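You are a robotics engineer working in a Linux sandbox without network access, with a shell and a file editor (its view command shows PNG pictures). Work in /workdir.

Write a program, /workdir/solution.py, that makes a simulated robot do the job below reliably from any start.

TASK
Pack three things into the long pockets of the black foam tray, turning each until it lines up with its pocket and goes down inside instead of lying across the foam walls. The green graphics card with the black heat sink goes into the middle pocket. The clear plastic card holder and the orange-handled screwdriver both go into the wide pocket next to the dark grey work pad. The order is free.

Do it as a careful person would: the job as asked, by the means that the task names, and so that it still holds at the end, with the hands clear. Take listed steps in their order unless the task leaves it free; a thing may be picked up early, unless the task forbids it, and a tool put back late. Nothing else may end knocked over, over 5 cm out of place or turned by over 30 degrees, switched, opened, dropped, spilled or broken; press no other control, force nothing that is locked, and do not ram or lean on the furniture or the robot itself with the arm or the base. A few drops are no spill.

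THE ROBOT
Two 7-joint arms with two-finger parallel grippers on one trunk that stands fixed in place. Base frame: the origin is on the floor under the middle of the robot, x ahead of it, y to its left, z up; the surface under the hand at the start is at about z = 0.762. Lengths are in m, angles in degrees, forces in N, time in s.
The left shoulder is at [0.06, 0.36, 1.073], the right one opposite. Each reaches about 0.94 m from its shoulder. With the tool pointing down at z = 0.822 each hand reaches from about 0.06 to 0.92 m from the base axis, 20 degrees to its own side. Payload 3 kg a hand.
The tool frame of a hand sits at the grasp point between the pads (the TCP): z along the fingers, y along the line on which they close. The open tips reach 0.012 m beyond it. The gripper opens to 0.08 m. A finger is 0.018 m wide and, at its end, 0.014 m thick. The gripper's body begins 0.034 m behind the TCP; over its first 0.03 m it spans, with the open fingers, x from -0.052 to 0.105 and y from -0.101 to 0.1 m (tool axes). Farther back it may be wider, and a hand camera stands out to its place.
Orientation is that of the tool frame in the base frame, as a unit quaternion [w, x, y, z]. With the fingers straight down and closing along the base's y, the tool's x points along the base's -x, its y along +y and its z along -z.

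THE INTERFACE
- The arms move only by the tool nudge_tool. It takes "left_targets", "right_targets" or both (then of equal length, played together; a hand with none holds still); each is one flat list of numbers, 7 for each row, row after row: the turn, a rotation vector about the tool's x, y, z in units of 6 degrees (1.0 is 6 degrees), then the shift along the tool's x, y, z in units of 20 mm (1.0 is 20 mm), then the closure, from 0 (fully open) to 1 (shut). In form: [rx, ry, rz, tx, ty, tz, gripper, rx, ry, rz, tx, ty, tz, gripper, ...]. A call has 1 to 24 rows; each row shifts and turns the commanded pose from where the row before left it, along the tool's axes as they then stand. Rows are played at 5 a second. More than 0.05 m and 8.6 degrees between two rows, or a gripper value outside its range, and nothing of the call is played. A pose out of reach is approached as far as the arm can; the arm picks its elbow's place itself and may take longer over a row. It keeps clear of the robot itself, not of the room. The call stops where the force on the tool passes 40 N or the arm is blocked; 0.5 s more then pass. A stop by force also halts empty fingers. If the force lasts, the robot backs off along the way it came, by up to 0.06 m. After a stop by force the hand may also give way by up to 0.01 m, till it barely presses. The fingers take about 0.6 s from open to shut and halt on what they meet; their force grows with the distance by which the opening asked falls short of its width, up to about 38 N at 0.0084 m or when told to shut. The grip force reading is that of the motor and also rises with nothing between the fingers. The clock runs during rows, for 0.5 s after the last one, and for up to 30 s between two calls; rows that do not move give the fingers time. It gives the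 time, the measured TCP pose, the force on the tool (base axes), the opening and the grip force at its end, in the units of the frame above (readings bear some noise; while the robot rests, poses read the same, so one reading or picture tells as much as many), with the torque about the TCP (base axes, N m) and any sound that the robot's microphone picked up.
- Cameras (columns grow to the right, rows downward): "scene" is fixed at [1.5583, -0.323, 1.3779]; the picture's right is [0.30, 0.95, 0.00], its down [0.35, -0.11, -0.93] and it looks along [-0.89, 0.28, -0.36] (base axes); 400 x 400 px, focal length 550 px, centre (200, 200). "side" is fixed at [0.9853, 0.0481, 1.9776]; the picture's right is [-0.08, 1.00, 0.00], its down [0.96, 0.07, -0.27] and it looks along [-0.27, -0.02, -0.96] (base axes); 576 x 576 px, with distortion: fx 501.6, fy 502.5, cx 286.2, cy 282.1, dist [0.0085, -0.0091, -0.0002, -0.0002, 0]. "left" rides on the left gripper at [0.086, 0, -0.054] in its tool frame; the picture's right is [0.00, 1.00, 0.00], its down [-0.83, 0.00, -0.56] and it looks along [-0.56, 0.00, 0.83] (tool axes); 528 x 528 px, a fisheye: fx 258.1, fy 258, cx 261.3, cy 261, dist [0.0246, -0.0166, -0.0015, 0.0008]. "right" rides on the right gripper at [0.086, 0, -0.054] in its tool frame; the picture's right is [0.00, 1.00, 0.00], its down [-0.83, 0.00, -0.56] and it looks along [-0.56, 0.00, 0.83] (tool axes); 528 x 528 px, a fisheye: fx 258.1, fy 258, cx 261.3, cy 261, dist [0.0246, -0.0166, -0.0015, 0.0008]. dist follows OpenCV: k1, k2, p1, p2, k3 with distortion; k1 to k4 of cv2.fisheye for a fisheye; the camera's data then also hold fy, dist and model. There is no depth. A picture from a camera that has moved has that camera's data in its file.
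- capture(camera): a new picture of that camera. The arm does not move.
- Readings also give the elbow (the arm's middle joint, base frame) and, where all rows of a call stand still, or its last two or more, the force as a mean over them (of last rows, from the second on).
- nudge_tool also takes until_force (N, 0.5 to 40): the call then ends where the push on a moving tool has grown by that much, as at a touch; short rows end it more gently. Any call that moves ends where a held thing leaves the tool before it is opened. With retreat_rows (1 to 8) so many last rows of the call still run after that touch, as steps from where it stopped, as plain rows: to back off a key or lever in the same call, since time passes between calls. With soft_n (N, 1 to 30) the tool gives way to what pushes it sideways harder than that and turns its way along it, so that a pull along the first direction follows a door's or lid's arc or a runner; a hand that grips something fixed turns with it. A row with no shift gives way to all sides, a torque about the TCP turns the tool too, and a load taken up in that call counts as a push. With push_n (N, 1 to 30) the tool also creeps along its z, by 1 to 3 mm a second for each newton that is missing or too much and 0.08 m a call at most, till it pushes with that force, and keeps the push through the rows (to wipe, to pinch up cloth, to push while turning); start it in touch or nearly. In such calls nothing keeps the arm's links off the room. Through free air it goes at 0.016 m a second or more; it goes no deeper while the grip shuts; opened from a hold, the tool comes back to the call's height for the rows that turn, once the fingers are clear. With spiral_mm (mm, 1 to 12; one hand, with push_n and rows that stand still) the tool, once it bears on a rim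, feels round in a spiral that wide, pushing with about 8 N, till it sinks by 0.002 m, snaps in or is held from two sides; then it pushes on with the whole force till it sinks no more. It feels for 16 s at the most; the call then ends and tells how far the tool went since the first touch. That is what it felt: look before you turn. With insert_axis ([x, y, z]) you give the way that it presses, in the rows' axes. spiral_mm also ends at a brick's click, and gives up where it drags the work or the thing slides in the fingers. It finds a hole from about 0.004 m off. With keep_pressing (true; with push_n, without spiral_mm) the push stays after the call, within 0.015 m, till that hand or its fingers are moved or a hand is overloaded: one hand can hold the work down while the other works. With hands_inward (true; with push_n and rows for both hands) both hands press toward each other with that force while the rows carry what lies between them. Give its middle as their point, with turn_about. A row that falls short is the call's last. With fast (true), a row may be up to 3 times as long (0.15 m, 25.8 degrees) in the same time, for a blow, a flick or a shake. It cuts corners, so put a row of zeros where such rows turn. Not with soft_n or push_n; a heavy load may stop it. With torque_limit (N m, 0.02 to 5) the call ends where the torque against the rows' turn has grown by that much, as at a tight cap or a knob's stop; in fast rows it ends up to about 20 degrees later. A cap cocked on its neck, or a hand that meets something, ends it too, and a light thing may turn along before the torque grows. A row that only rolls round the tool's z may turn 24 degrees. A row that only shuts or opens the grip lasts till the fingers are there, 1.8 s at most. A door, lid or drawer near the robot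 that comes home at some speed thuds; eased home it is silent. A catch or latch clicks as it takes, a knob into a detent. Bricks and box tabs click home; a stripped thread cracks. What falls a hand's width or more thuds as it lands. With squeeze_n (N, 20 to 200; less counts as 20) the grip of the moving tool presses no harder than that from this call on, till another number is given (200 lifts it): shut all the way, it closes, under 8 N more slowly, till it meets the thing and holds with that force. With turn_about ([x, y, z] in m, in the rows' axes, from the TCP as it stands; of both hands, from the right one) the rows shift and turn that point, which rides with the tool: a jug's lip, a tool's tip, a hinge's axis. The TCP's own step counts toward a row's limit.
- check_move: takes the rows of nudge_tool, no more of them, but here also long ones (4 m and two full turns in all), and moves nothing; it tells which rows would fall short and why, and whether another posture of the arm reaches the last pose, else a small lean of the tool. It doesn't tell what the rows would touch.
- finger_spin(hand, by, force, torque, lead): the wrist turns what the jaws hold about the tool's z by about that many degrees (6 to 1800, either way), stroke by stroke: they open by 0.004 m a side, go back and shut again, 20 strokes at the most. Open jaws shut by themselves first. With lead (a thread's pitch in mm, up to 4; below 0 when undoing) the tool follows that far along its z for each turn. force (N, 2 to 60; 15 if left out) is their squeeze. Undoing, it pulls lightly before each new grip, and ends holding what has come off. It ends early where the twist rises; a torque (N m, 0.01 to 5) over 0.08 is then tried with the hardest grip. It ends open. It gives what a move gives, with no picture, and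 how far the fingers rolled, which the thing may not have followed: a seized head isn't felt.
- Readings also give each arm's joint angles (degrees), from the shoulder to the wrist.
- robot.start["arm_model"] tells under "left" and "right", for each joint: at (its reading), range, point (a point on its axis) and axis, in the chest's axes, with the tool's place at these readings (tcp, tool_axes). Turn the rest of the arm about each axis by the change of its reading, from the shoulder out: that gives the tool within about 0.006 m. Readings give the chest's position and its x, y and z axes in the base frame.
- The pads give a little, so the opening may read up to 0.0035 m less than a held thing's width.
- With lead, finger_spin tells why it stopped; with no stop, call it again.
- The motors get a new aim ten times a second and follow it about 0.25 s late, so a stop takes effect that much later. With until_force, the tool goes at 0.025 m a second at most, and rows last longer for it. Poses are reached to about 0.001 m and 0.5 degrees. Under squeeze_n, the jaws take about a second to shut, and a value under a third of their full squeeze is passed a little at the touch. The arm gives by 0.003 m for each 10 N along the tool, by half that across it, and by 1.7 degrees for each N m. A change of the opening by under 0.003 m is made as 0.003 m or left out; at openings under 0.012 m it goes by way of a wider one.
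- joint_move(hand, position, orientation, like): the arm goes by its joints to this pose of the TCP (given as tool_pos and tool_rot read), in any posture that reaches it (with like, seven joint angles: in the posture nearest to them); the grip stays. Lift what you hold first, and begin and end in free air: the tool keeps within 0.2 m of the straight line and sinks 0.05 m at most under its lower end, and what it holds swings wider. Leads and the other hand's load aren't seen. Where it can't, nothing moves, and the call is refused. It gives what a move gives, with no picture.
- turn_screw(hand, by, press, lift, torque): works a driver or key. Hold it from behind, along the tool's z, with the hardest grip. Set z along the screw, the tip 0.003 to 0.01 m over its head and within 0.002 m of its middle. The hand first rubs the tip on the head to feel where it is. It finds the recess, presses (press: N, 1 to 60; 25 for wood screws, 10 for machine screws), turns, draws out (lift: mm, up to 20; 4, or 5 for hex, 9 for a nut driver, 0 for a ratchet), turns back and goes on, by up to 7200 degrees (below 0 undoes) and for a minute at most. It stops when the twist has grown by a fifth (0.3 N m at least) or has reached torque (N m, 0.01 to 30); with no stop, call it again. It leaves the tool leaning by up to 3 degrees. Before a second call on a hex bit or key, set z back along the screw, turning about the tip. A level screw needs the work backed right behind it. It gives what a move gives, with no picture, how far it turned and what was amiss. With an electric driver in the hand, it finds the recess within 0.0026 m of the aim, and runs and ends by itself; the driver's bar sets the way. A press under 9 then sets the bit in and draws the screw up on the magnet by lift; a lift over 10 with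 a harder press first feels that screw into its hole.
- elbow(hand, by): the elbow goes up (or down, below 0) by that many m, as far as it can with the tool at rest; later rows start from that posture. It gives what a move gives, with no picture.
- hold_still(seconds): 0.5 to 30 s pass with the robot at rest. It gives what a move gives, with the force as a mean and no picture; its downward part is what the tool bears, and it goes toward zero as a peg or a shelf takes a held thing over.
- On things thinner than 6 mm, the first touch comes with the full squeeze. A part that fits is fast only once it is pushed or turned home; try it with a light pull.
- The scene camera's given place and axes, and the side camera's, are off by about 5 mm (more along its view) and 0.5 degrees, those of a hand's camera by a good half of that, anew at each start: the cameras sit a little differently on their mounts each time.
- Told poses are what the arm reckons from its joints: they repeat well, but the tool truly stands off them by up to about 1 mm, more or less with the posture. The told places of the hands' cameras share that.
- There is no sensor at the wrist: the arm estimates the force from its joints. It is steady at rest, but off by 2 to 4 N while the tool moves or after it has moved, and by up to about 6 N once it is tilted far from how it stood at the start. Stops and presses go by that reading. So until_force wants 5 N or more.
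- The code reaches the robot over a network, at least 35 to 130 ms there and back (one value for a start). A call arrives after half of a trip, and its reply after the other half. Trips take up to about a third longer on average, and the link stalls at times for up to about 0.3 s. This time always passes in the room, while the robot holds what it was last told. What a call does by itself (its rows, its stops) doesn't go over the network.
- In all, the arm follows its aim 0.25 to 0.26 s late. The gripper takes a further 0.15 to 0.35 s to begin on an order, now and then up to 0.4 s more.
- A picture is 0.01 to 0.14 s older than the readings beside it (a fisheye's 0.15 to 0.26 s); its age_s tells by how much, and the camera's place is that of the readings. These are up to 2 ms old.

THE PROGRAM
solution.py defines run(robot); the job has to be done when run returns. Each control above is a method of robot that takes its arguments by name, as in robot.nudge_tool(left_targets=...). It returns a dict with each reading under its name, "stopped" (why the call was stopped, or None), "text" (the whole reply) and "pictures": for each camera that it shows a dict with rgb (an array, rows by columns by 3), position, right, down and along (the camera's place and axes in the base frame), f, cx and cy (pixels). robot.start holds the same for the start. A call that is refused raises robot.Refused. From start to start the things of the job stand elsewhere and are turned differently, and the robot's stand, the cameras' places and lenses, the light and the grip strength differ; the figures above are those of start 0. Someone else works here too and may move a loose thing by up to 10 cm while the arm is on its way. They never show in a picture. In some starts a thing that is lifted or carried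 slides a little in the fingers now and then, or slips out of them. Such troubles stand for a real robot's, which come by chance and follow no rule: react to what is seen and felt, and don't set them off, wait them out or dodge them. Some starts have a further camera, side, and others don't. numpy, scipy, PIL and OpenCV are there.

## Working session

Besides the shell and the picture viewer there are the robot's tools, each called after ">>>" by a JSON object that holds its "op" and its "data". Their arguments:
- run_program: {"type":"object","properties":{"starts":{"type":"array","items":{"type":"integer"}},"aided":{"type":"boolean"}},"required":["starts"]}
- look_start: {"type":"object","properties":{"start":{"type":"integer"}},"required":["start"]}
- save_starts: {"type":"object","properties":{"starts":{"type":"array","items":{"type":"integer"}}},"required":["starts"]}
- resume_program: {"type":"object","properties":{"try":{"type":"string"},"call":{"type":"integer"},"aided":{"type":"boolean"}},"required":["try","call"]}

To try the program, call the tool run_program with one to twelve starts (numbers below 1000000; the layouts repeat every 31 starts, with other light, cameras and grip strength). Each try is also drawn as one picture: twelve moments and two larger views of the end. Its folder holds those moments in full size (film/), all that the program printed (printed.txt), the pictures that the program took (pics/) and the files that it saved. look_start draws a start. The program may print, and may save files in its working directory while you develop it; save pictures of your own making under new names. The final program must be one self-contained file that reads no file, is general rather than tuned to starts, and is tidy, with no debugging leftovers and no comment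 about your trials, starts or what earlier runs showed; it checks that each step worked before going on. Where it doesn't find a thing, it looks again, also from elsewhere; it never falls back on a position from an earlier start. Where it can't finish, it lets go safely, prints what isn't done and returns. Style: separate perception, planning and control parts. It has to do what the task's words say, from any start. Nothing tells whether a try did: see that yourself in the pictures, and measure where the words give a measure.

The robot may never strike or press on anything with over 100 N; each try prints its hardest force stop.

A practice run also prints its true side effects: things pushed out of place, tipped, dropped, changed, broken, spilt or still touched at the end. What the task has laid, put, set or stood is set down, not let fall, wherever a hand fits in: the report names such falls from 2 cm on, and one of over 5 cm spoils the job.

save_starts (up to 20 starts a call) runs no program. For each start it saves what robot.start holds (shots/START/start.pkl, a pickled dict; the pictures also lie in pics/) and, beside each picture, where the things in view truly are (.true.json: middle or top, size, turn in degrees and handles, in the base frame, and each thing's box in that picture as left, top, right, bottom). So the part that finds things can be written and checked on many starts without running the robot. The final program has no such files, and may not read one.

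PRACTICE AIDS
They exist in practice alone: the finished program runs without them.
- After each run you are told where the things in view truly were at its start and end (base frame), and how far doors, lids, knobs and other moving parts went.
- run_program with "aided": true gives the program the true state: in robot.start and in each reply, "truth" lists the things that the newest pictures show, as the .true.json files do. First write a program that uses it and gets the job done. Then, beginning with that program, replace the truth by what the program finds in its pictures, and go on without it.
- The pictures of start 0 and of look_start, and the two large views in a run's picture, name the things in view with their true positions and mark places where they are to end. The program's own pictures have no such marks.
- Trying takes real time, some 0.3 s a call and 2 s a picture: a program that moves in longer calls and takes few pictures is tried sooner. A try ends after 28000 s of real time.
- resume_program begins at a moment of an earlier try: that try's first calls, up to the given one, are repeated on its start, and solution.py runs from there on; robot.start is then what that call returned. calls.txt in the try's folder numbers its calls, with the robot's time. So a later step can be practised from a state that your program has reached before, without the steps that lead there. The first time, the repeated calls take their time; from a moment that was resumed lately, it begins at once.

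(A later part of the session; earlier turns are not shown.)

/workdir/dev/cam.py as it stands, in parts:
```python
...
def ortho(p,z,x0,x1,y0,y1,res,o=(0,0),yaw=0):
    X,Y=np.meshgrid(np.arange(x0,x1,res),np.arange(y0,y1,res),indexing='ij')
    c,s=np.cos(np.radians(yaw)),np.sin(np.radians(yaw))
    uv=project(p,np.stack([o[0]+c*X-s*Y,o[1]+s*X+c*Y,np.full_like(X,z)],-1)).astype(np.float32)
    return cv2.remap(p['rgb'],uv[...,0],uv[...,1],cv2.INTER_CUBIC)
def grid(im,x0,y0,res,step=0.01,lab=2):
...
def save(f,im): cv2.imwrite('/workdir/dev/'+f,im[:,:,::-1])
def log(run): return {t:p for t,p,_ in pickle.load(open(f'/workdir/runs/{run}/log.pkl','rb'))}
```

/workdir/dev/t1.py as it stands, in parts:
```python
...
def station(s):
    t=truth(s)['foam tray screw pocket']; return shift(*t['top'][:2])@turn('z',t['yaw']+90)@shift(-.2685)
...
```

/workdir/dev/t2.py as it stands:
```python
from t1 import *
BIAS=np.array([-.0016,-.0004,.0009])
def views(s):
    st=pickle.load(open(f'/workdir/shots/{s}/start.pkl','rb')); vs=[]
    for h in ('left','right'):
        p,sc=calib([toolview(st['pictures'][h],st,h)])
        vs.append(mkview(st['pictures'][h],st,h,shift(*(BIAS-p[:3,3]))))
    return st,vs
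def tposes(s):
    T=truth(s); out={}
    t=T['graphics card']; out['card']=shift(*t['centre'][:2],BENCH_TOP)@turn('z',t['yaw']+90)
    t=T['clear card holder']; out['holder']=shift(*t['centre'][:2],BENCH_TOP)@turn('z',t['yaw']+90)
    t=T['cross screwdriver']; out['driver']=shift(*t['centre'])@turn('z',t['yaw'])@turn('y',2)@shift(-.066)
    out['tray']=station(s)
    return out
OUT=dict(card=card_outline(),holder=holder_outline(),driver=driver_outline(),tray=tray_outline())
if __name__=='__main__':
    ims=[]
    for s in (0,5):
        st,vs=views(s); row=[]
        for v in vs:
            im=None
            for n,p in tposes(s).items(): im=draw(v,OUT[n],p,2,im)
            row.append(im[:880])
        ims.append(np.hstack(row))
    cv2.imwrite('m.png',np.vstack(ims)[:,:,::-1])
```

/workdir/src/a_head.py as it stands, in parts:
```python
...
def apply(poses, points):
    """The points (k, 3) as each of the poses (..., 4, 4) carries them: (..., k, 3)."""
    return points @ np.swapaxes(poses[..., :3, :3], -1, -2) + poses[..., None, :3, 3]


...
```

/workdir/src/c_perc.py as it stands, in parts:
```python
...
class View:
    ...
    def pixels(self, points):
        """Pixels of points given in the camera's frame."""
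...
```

View /workdir/dev/m.png

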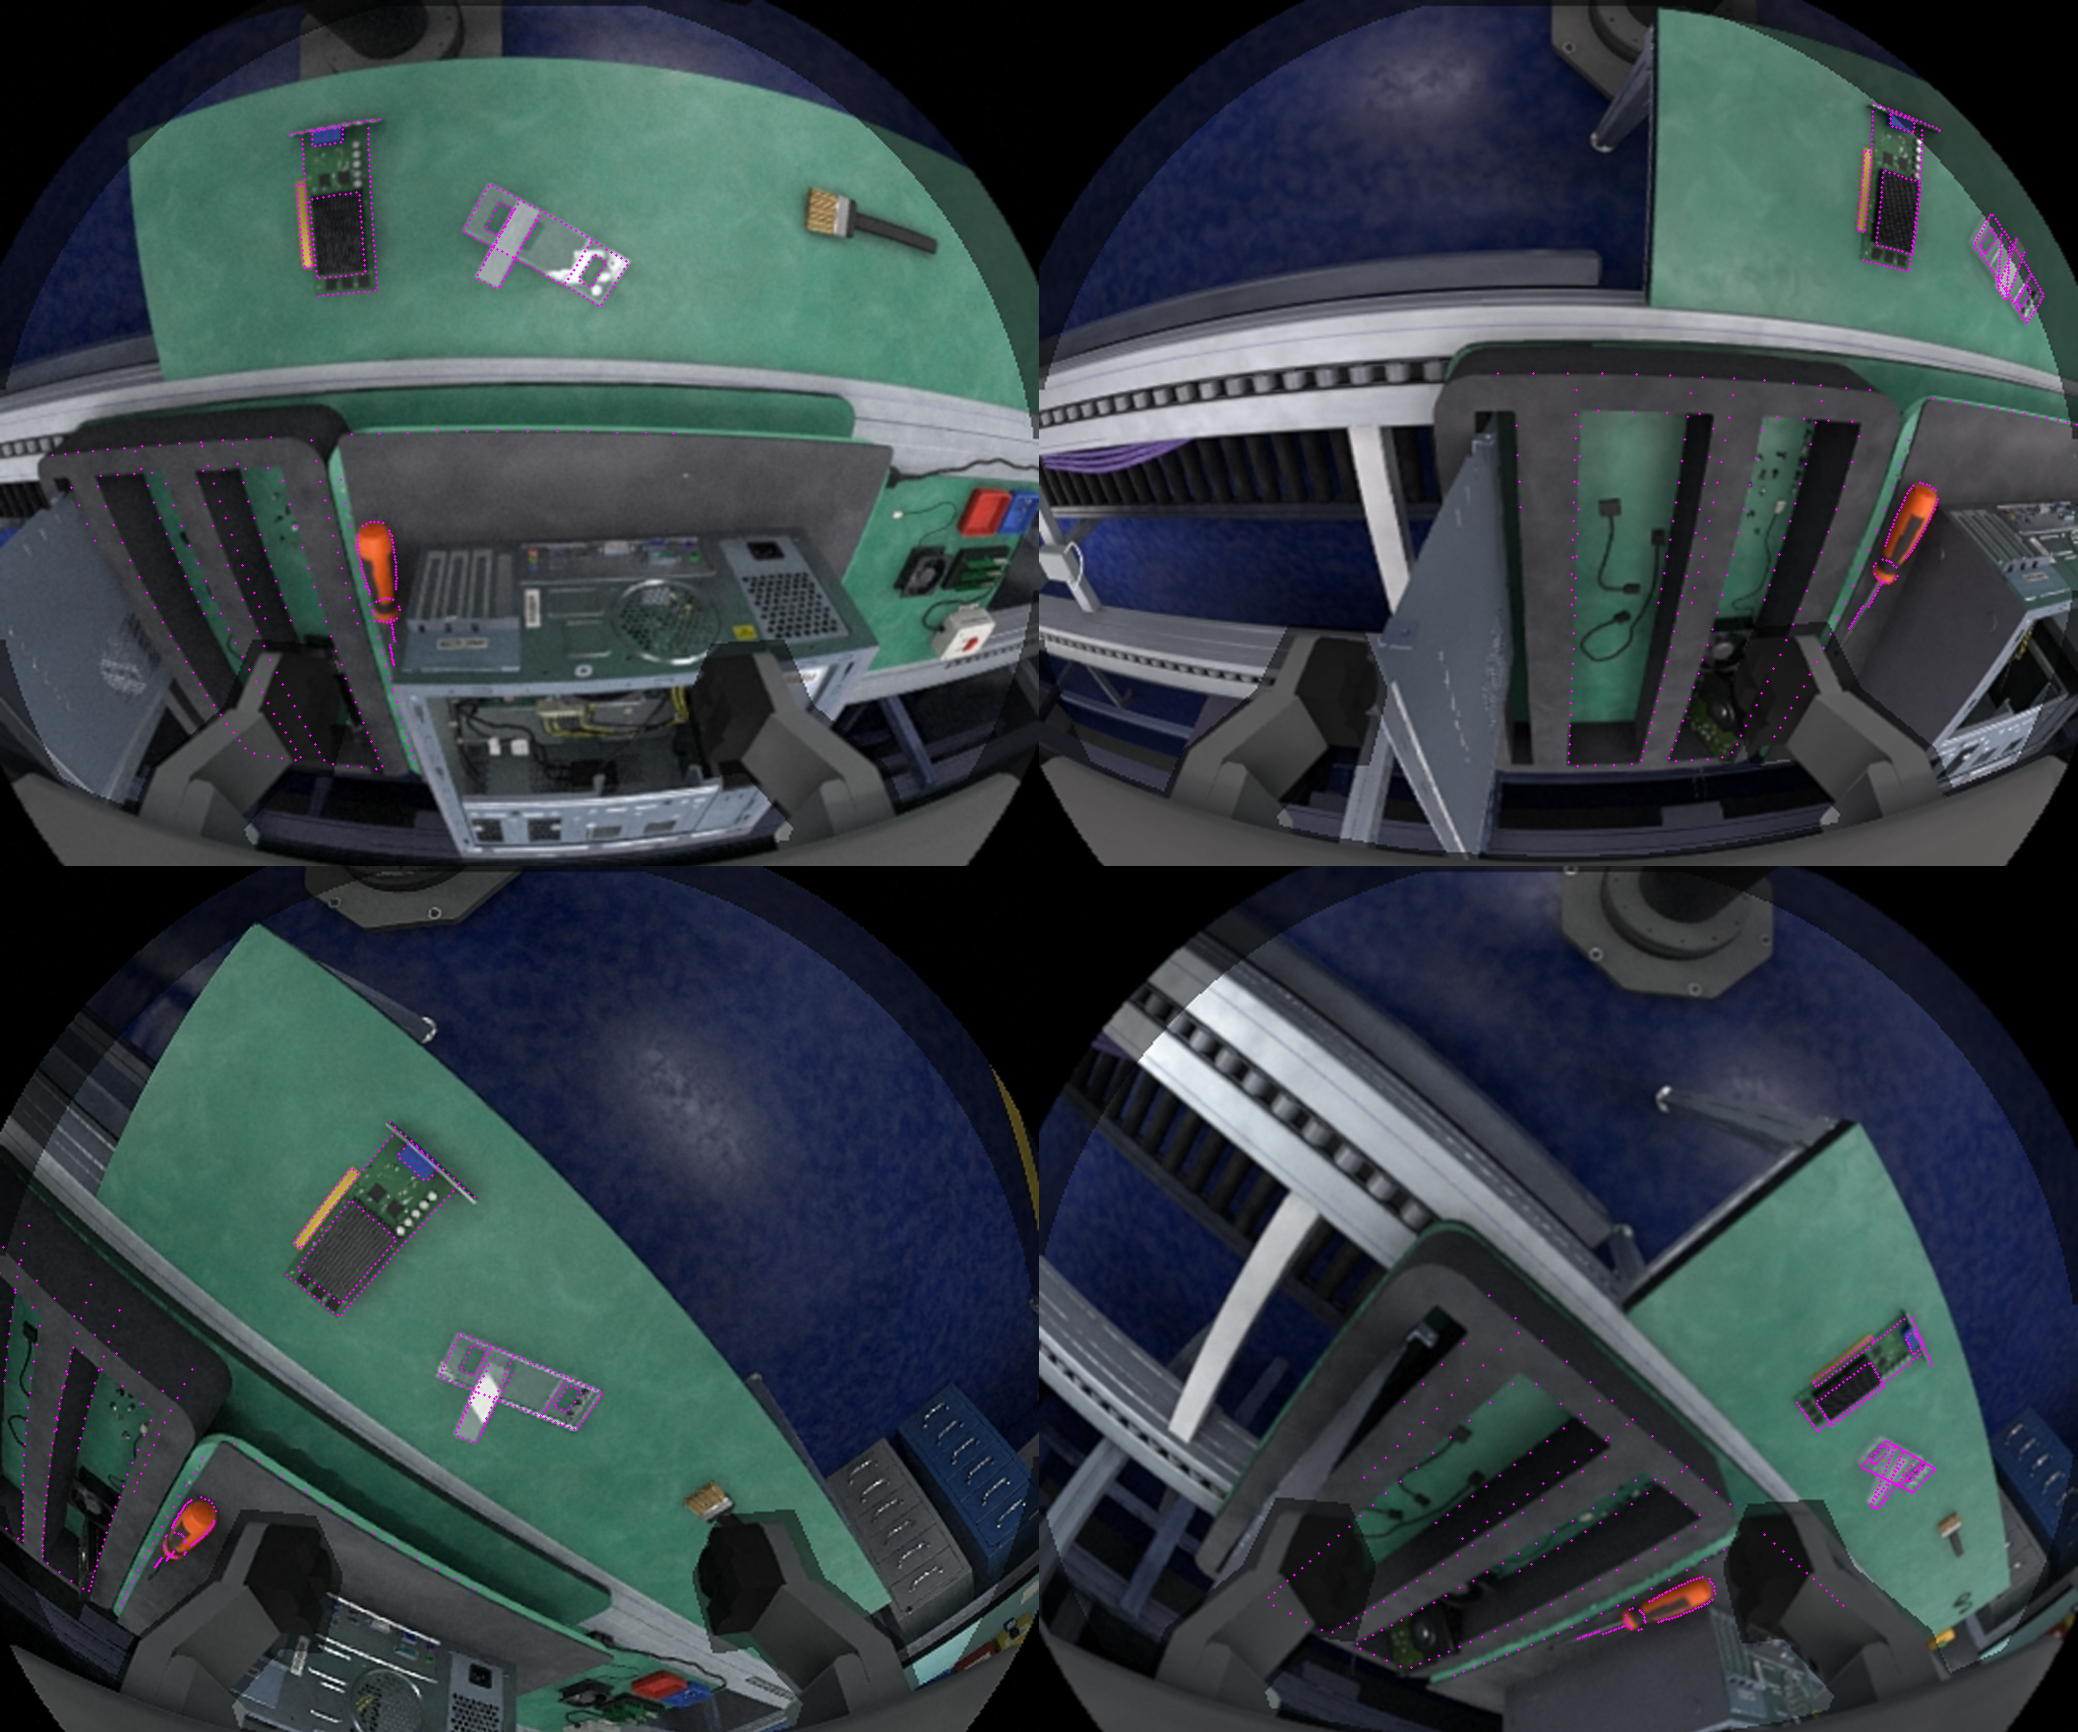

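```bash
cd /workdir/dev; cat > m1.py <<'E'
import cam,pickle,numpy as np,cv2
for r in ('003_start0','004_start0','005_start0'): print(r,list(cam.log(r)))
L=cam.log('003_start0'); L5=cam.log('005_start0');L4=cam.log('004_start0')
ims=[]
k=[t for t in L if 'wide' in t or 'pock' in t]
print(k)
for P in [L[t] for t in k[:2]]+[L4['sd_after'],L5['sd_after']]:
    ims.append(cam.grid(cam.ortho(P,0.779,-0.02,0.45,-0.07,0.07,0.0005,(0.6325,-0.004)),-0.02,-0.07,0.0005))
cam.save('m.png',np.hstack(ims))
E
python m1.py; ls ../runs/005_start0 ../runs/005_start0/film; cat ../runs/005_start0/calls.txt | head -20
```

```text
003_start0 ['table', 'card_top', 'card_near', 'card_b', 'card_c', 'hold_a', 'hold_b', 'hold_c', 'hold_d', 'tray_hi', 'tray_hi2', 'wide1', 'wide2', 'mid', 'sd']
004_start0 ['h0', 'h90', 'h-90', 'h-90half', 'h-90shut', 'hroll', 'holda', 'holdb', 'holdc']
005_start0 ['card_pre', 'card_touch', 'card_grip', 'card_up', 'card_over', 'card_in', 'card_rel', 'sd_pre', 'sd_pre2', 'sd_grip', 'sd_up', 'sd_in', 'sd_rel', 'sd_after', 'h_pre', 'h_grip', 'h_up', 'h_over', 'h_down']
['wide1', 'wide2']
../runs/005_start0:
calls.txt
film
film.png
log.pkl
pics
printed.txt
solution.py

../runs/005_start0/film:
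00_0s.png
01_6s.png
02_11s.png
03_20s.png
04_27s.png
05_33s.png
06_44s.png
07_50s.png
08_56s.png
09_61s.png
10_67s.png
11_69s.png
1 2.2 s nudge_tool
2 5.0 s nudge_tool
3 5.0 s capture
4 6.2 s nudge_tool
5 6.2 s capture
6 8.8 s nudge_tool
7 8.9 s capture
8 9.7 s nudge_tool
9 11.3 s nudge_tool
10 11.4 s capture
11 12.8 s nudge_tool
12 12.8 s capture
13 12.9 s capture
14 15.6 s nudge_tool
15 15.6 s capture
16 19.7 s nudge_tool
17 19.8 s capture
18 19.8 s capture
19 20.6 s nudge_tool
20 22.0 s nudge_toolTraceback (most recent call last):
  File "/workdir/dev/m1.py", line 7, in <module>
    for P in [L[t] for t in k[:2]]+[L4['sd_after'],L5['sd_after']]:
                                    ~~^^^^^^^^^^^^
KeyError: 'sd_after'
```

View /workdir/dev/m.png

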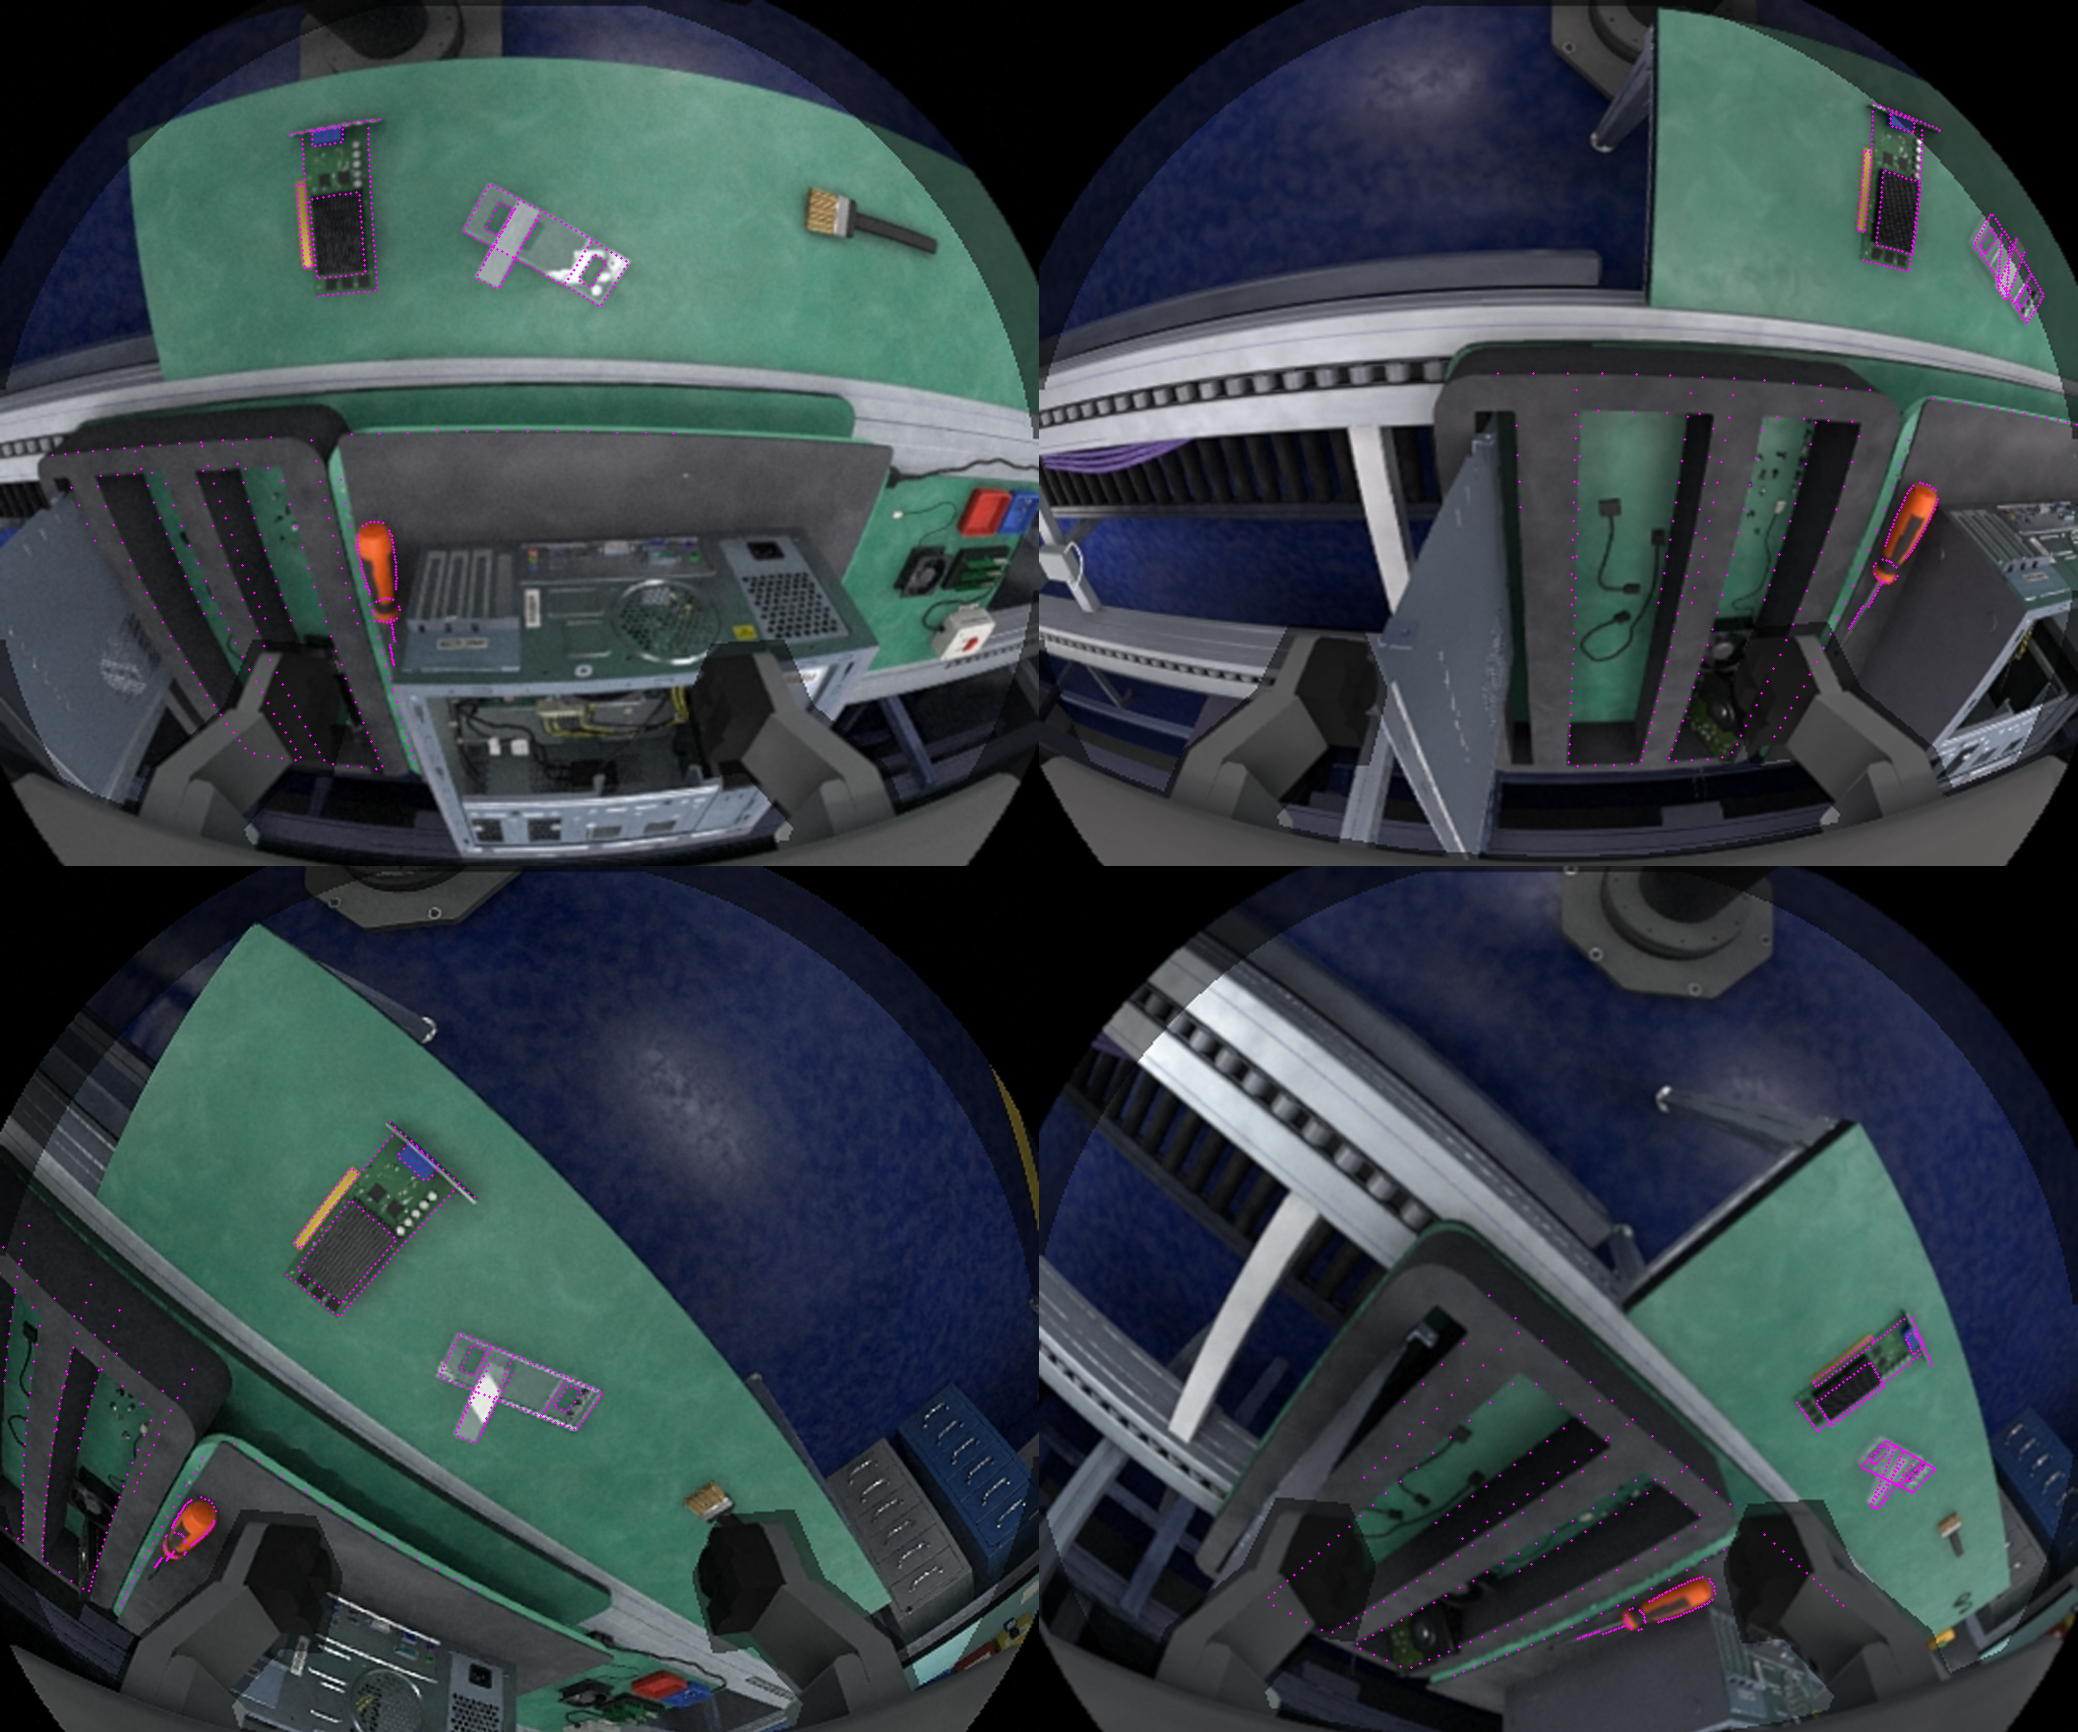

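```bash
cd /workdir/dev; sed -i "s/\[L4\['sd_after'\],L5\['sd_after'\]\]/[L5['sd_after']]/; s/^for r in.*//" m1.py; python m1.py
```

```text
['wide1', 'wide2']
```

View /workdir/dev/m.png

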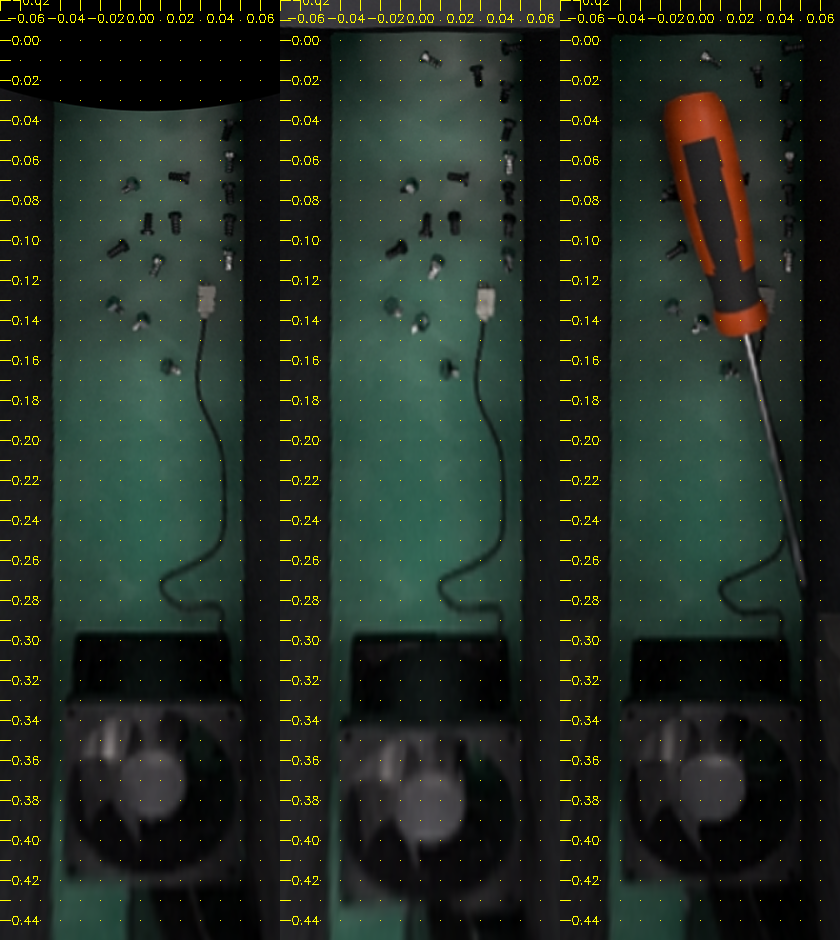

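```bash
cd /workdir/dev; cat > m2.py <<'E'
from t2 import *
import cam
def orth(v,S,z,u0,u1,v0,v1,res):
    U,V=np.meshgrid(np.arange(u0,u1,res),np.arange(v0,v1,res),indexing='ij')
    px=v.pixels(apply(inverse(v.camera)@S,np.stack([U,V,np.full_like(U,z)],-1).reshape(-1,3))).reshape(*U.shape,2)
    return cam.grid(cv2.remap(v.picture['rgb'],px,None,cv2.INTER_CUBIC),u0,v0,res,0.05,1)
if __name__=='__main__':
    st,vs=views(0); S=station(0)
    a=orth(vs[0],S,0.762,-.4,0.02,-.2,.9,0.0008)
    b=orth(vs[0],S,0.8575,-.1,0.2,-.2,.9,0.0008)
    c=orth(vs[1],S,0.8556,-.1,0.2,-.4,.7,0.0008)
    cam.save('m.png',np.vstack([a,b[:,:a.shape[1]],c[:,:a.shape[1]]]))
E
python m2.py
```

```text
(no output)
```

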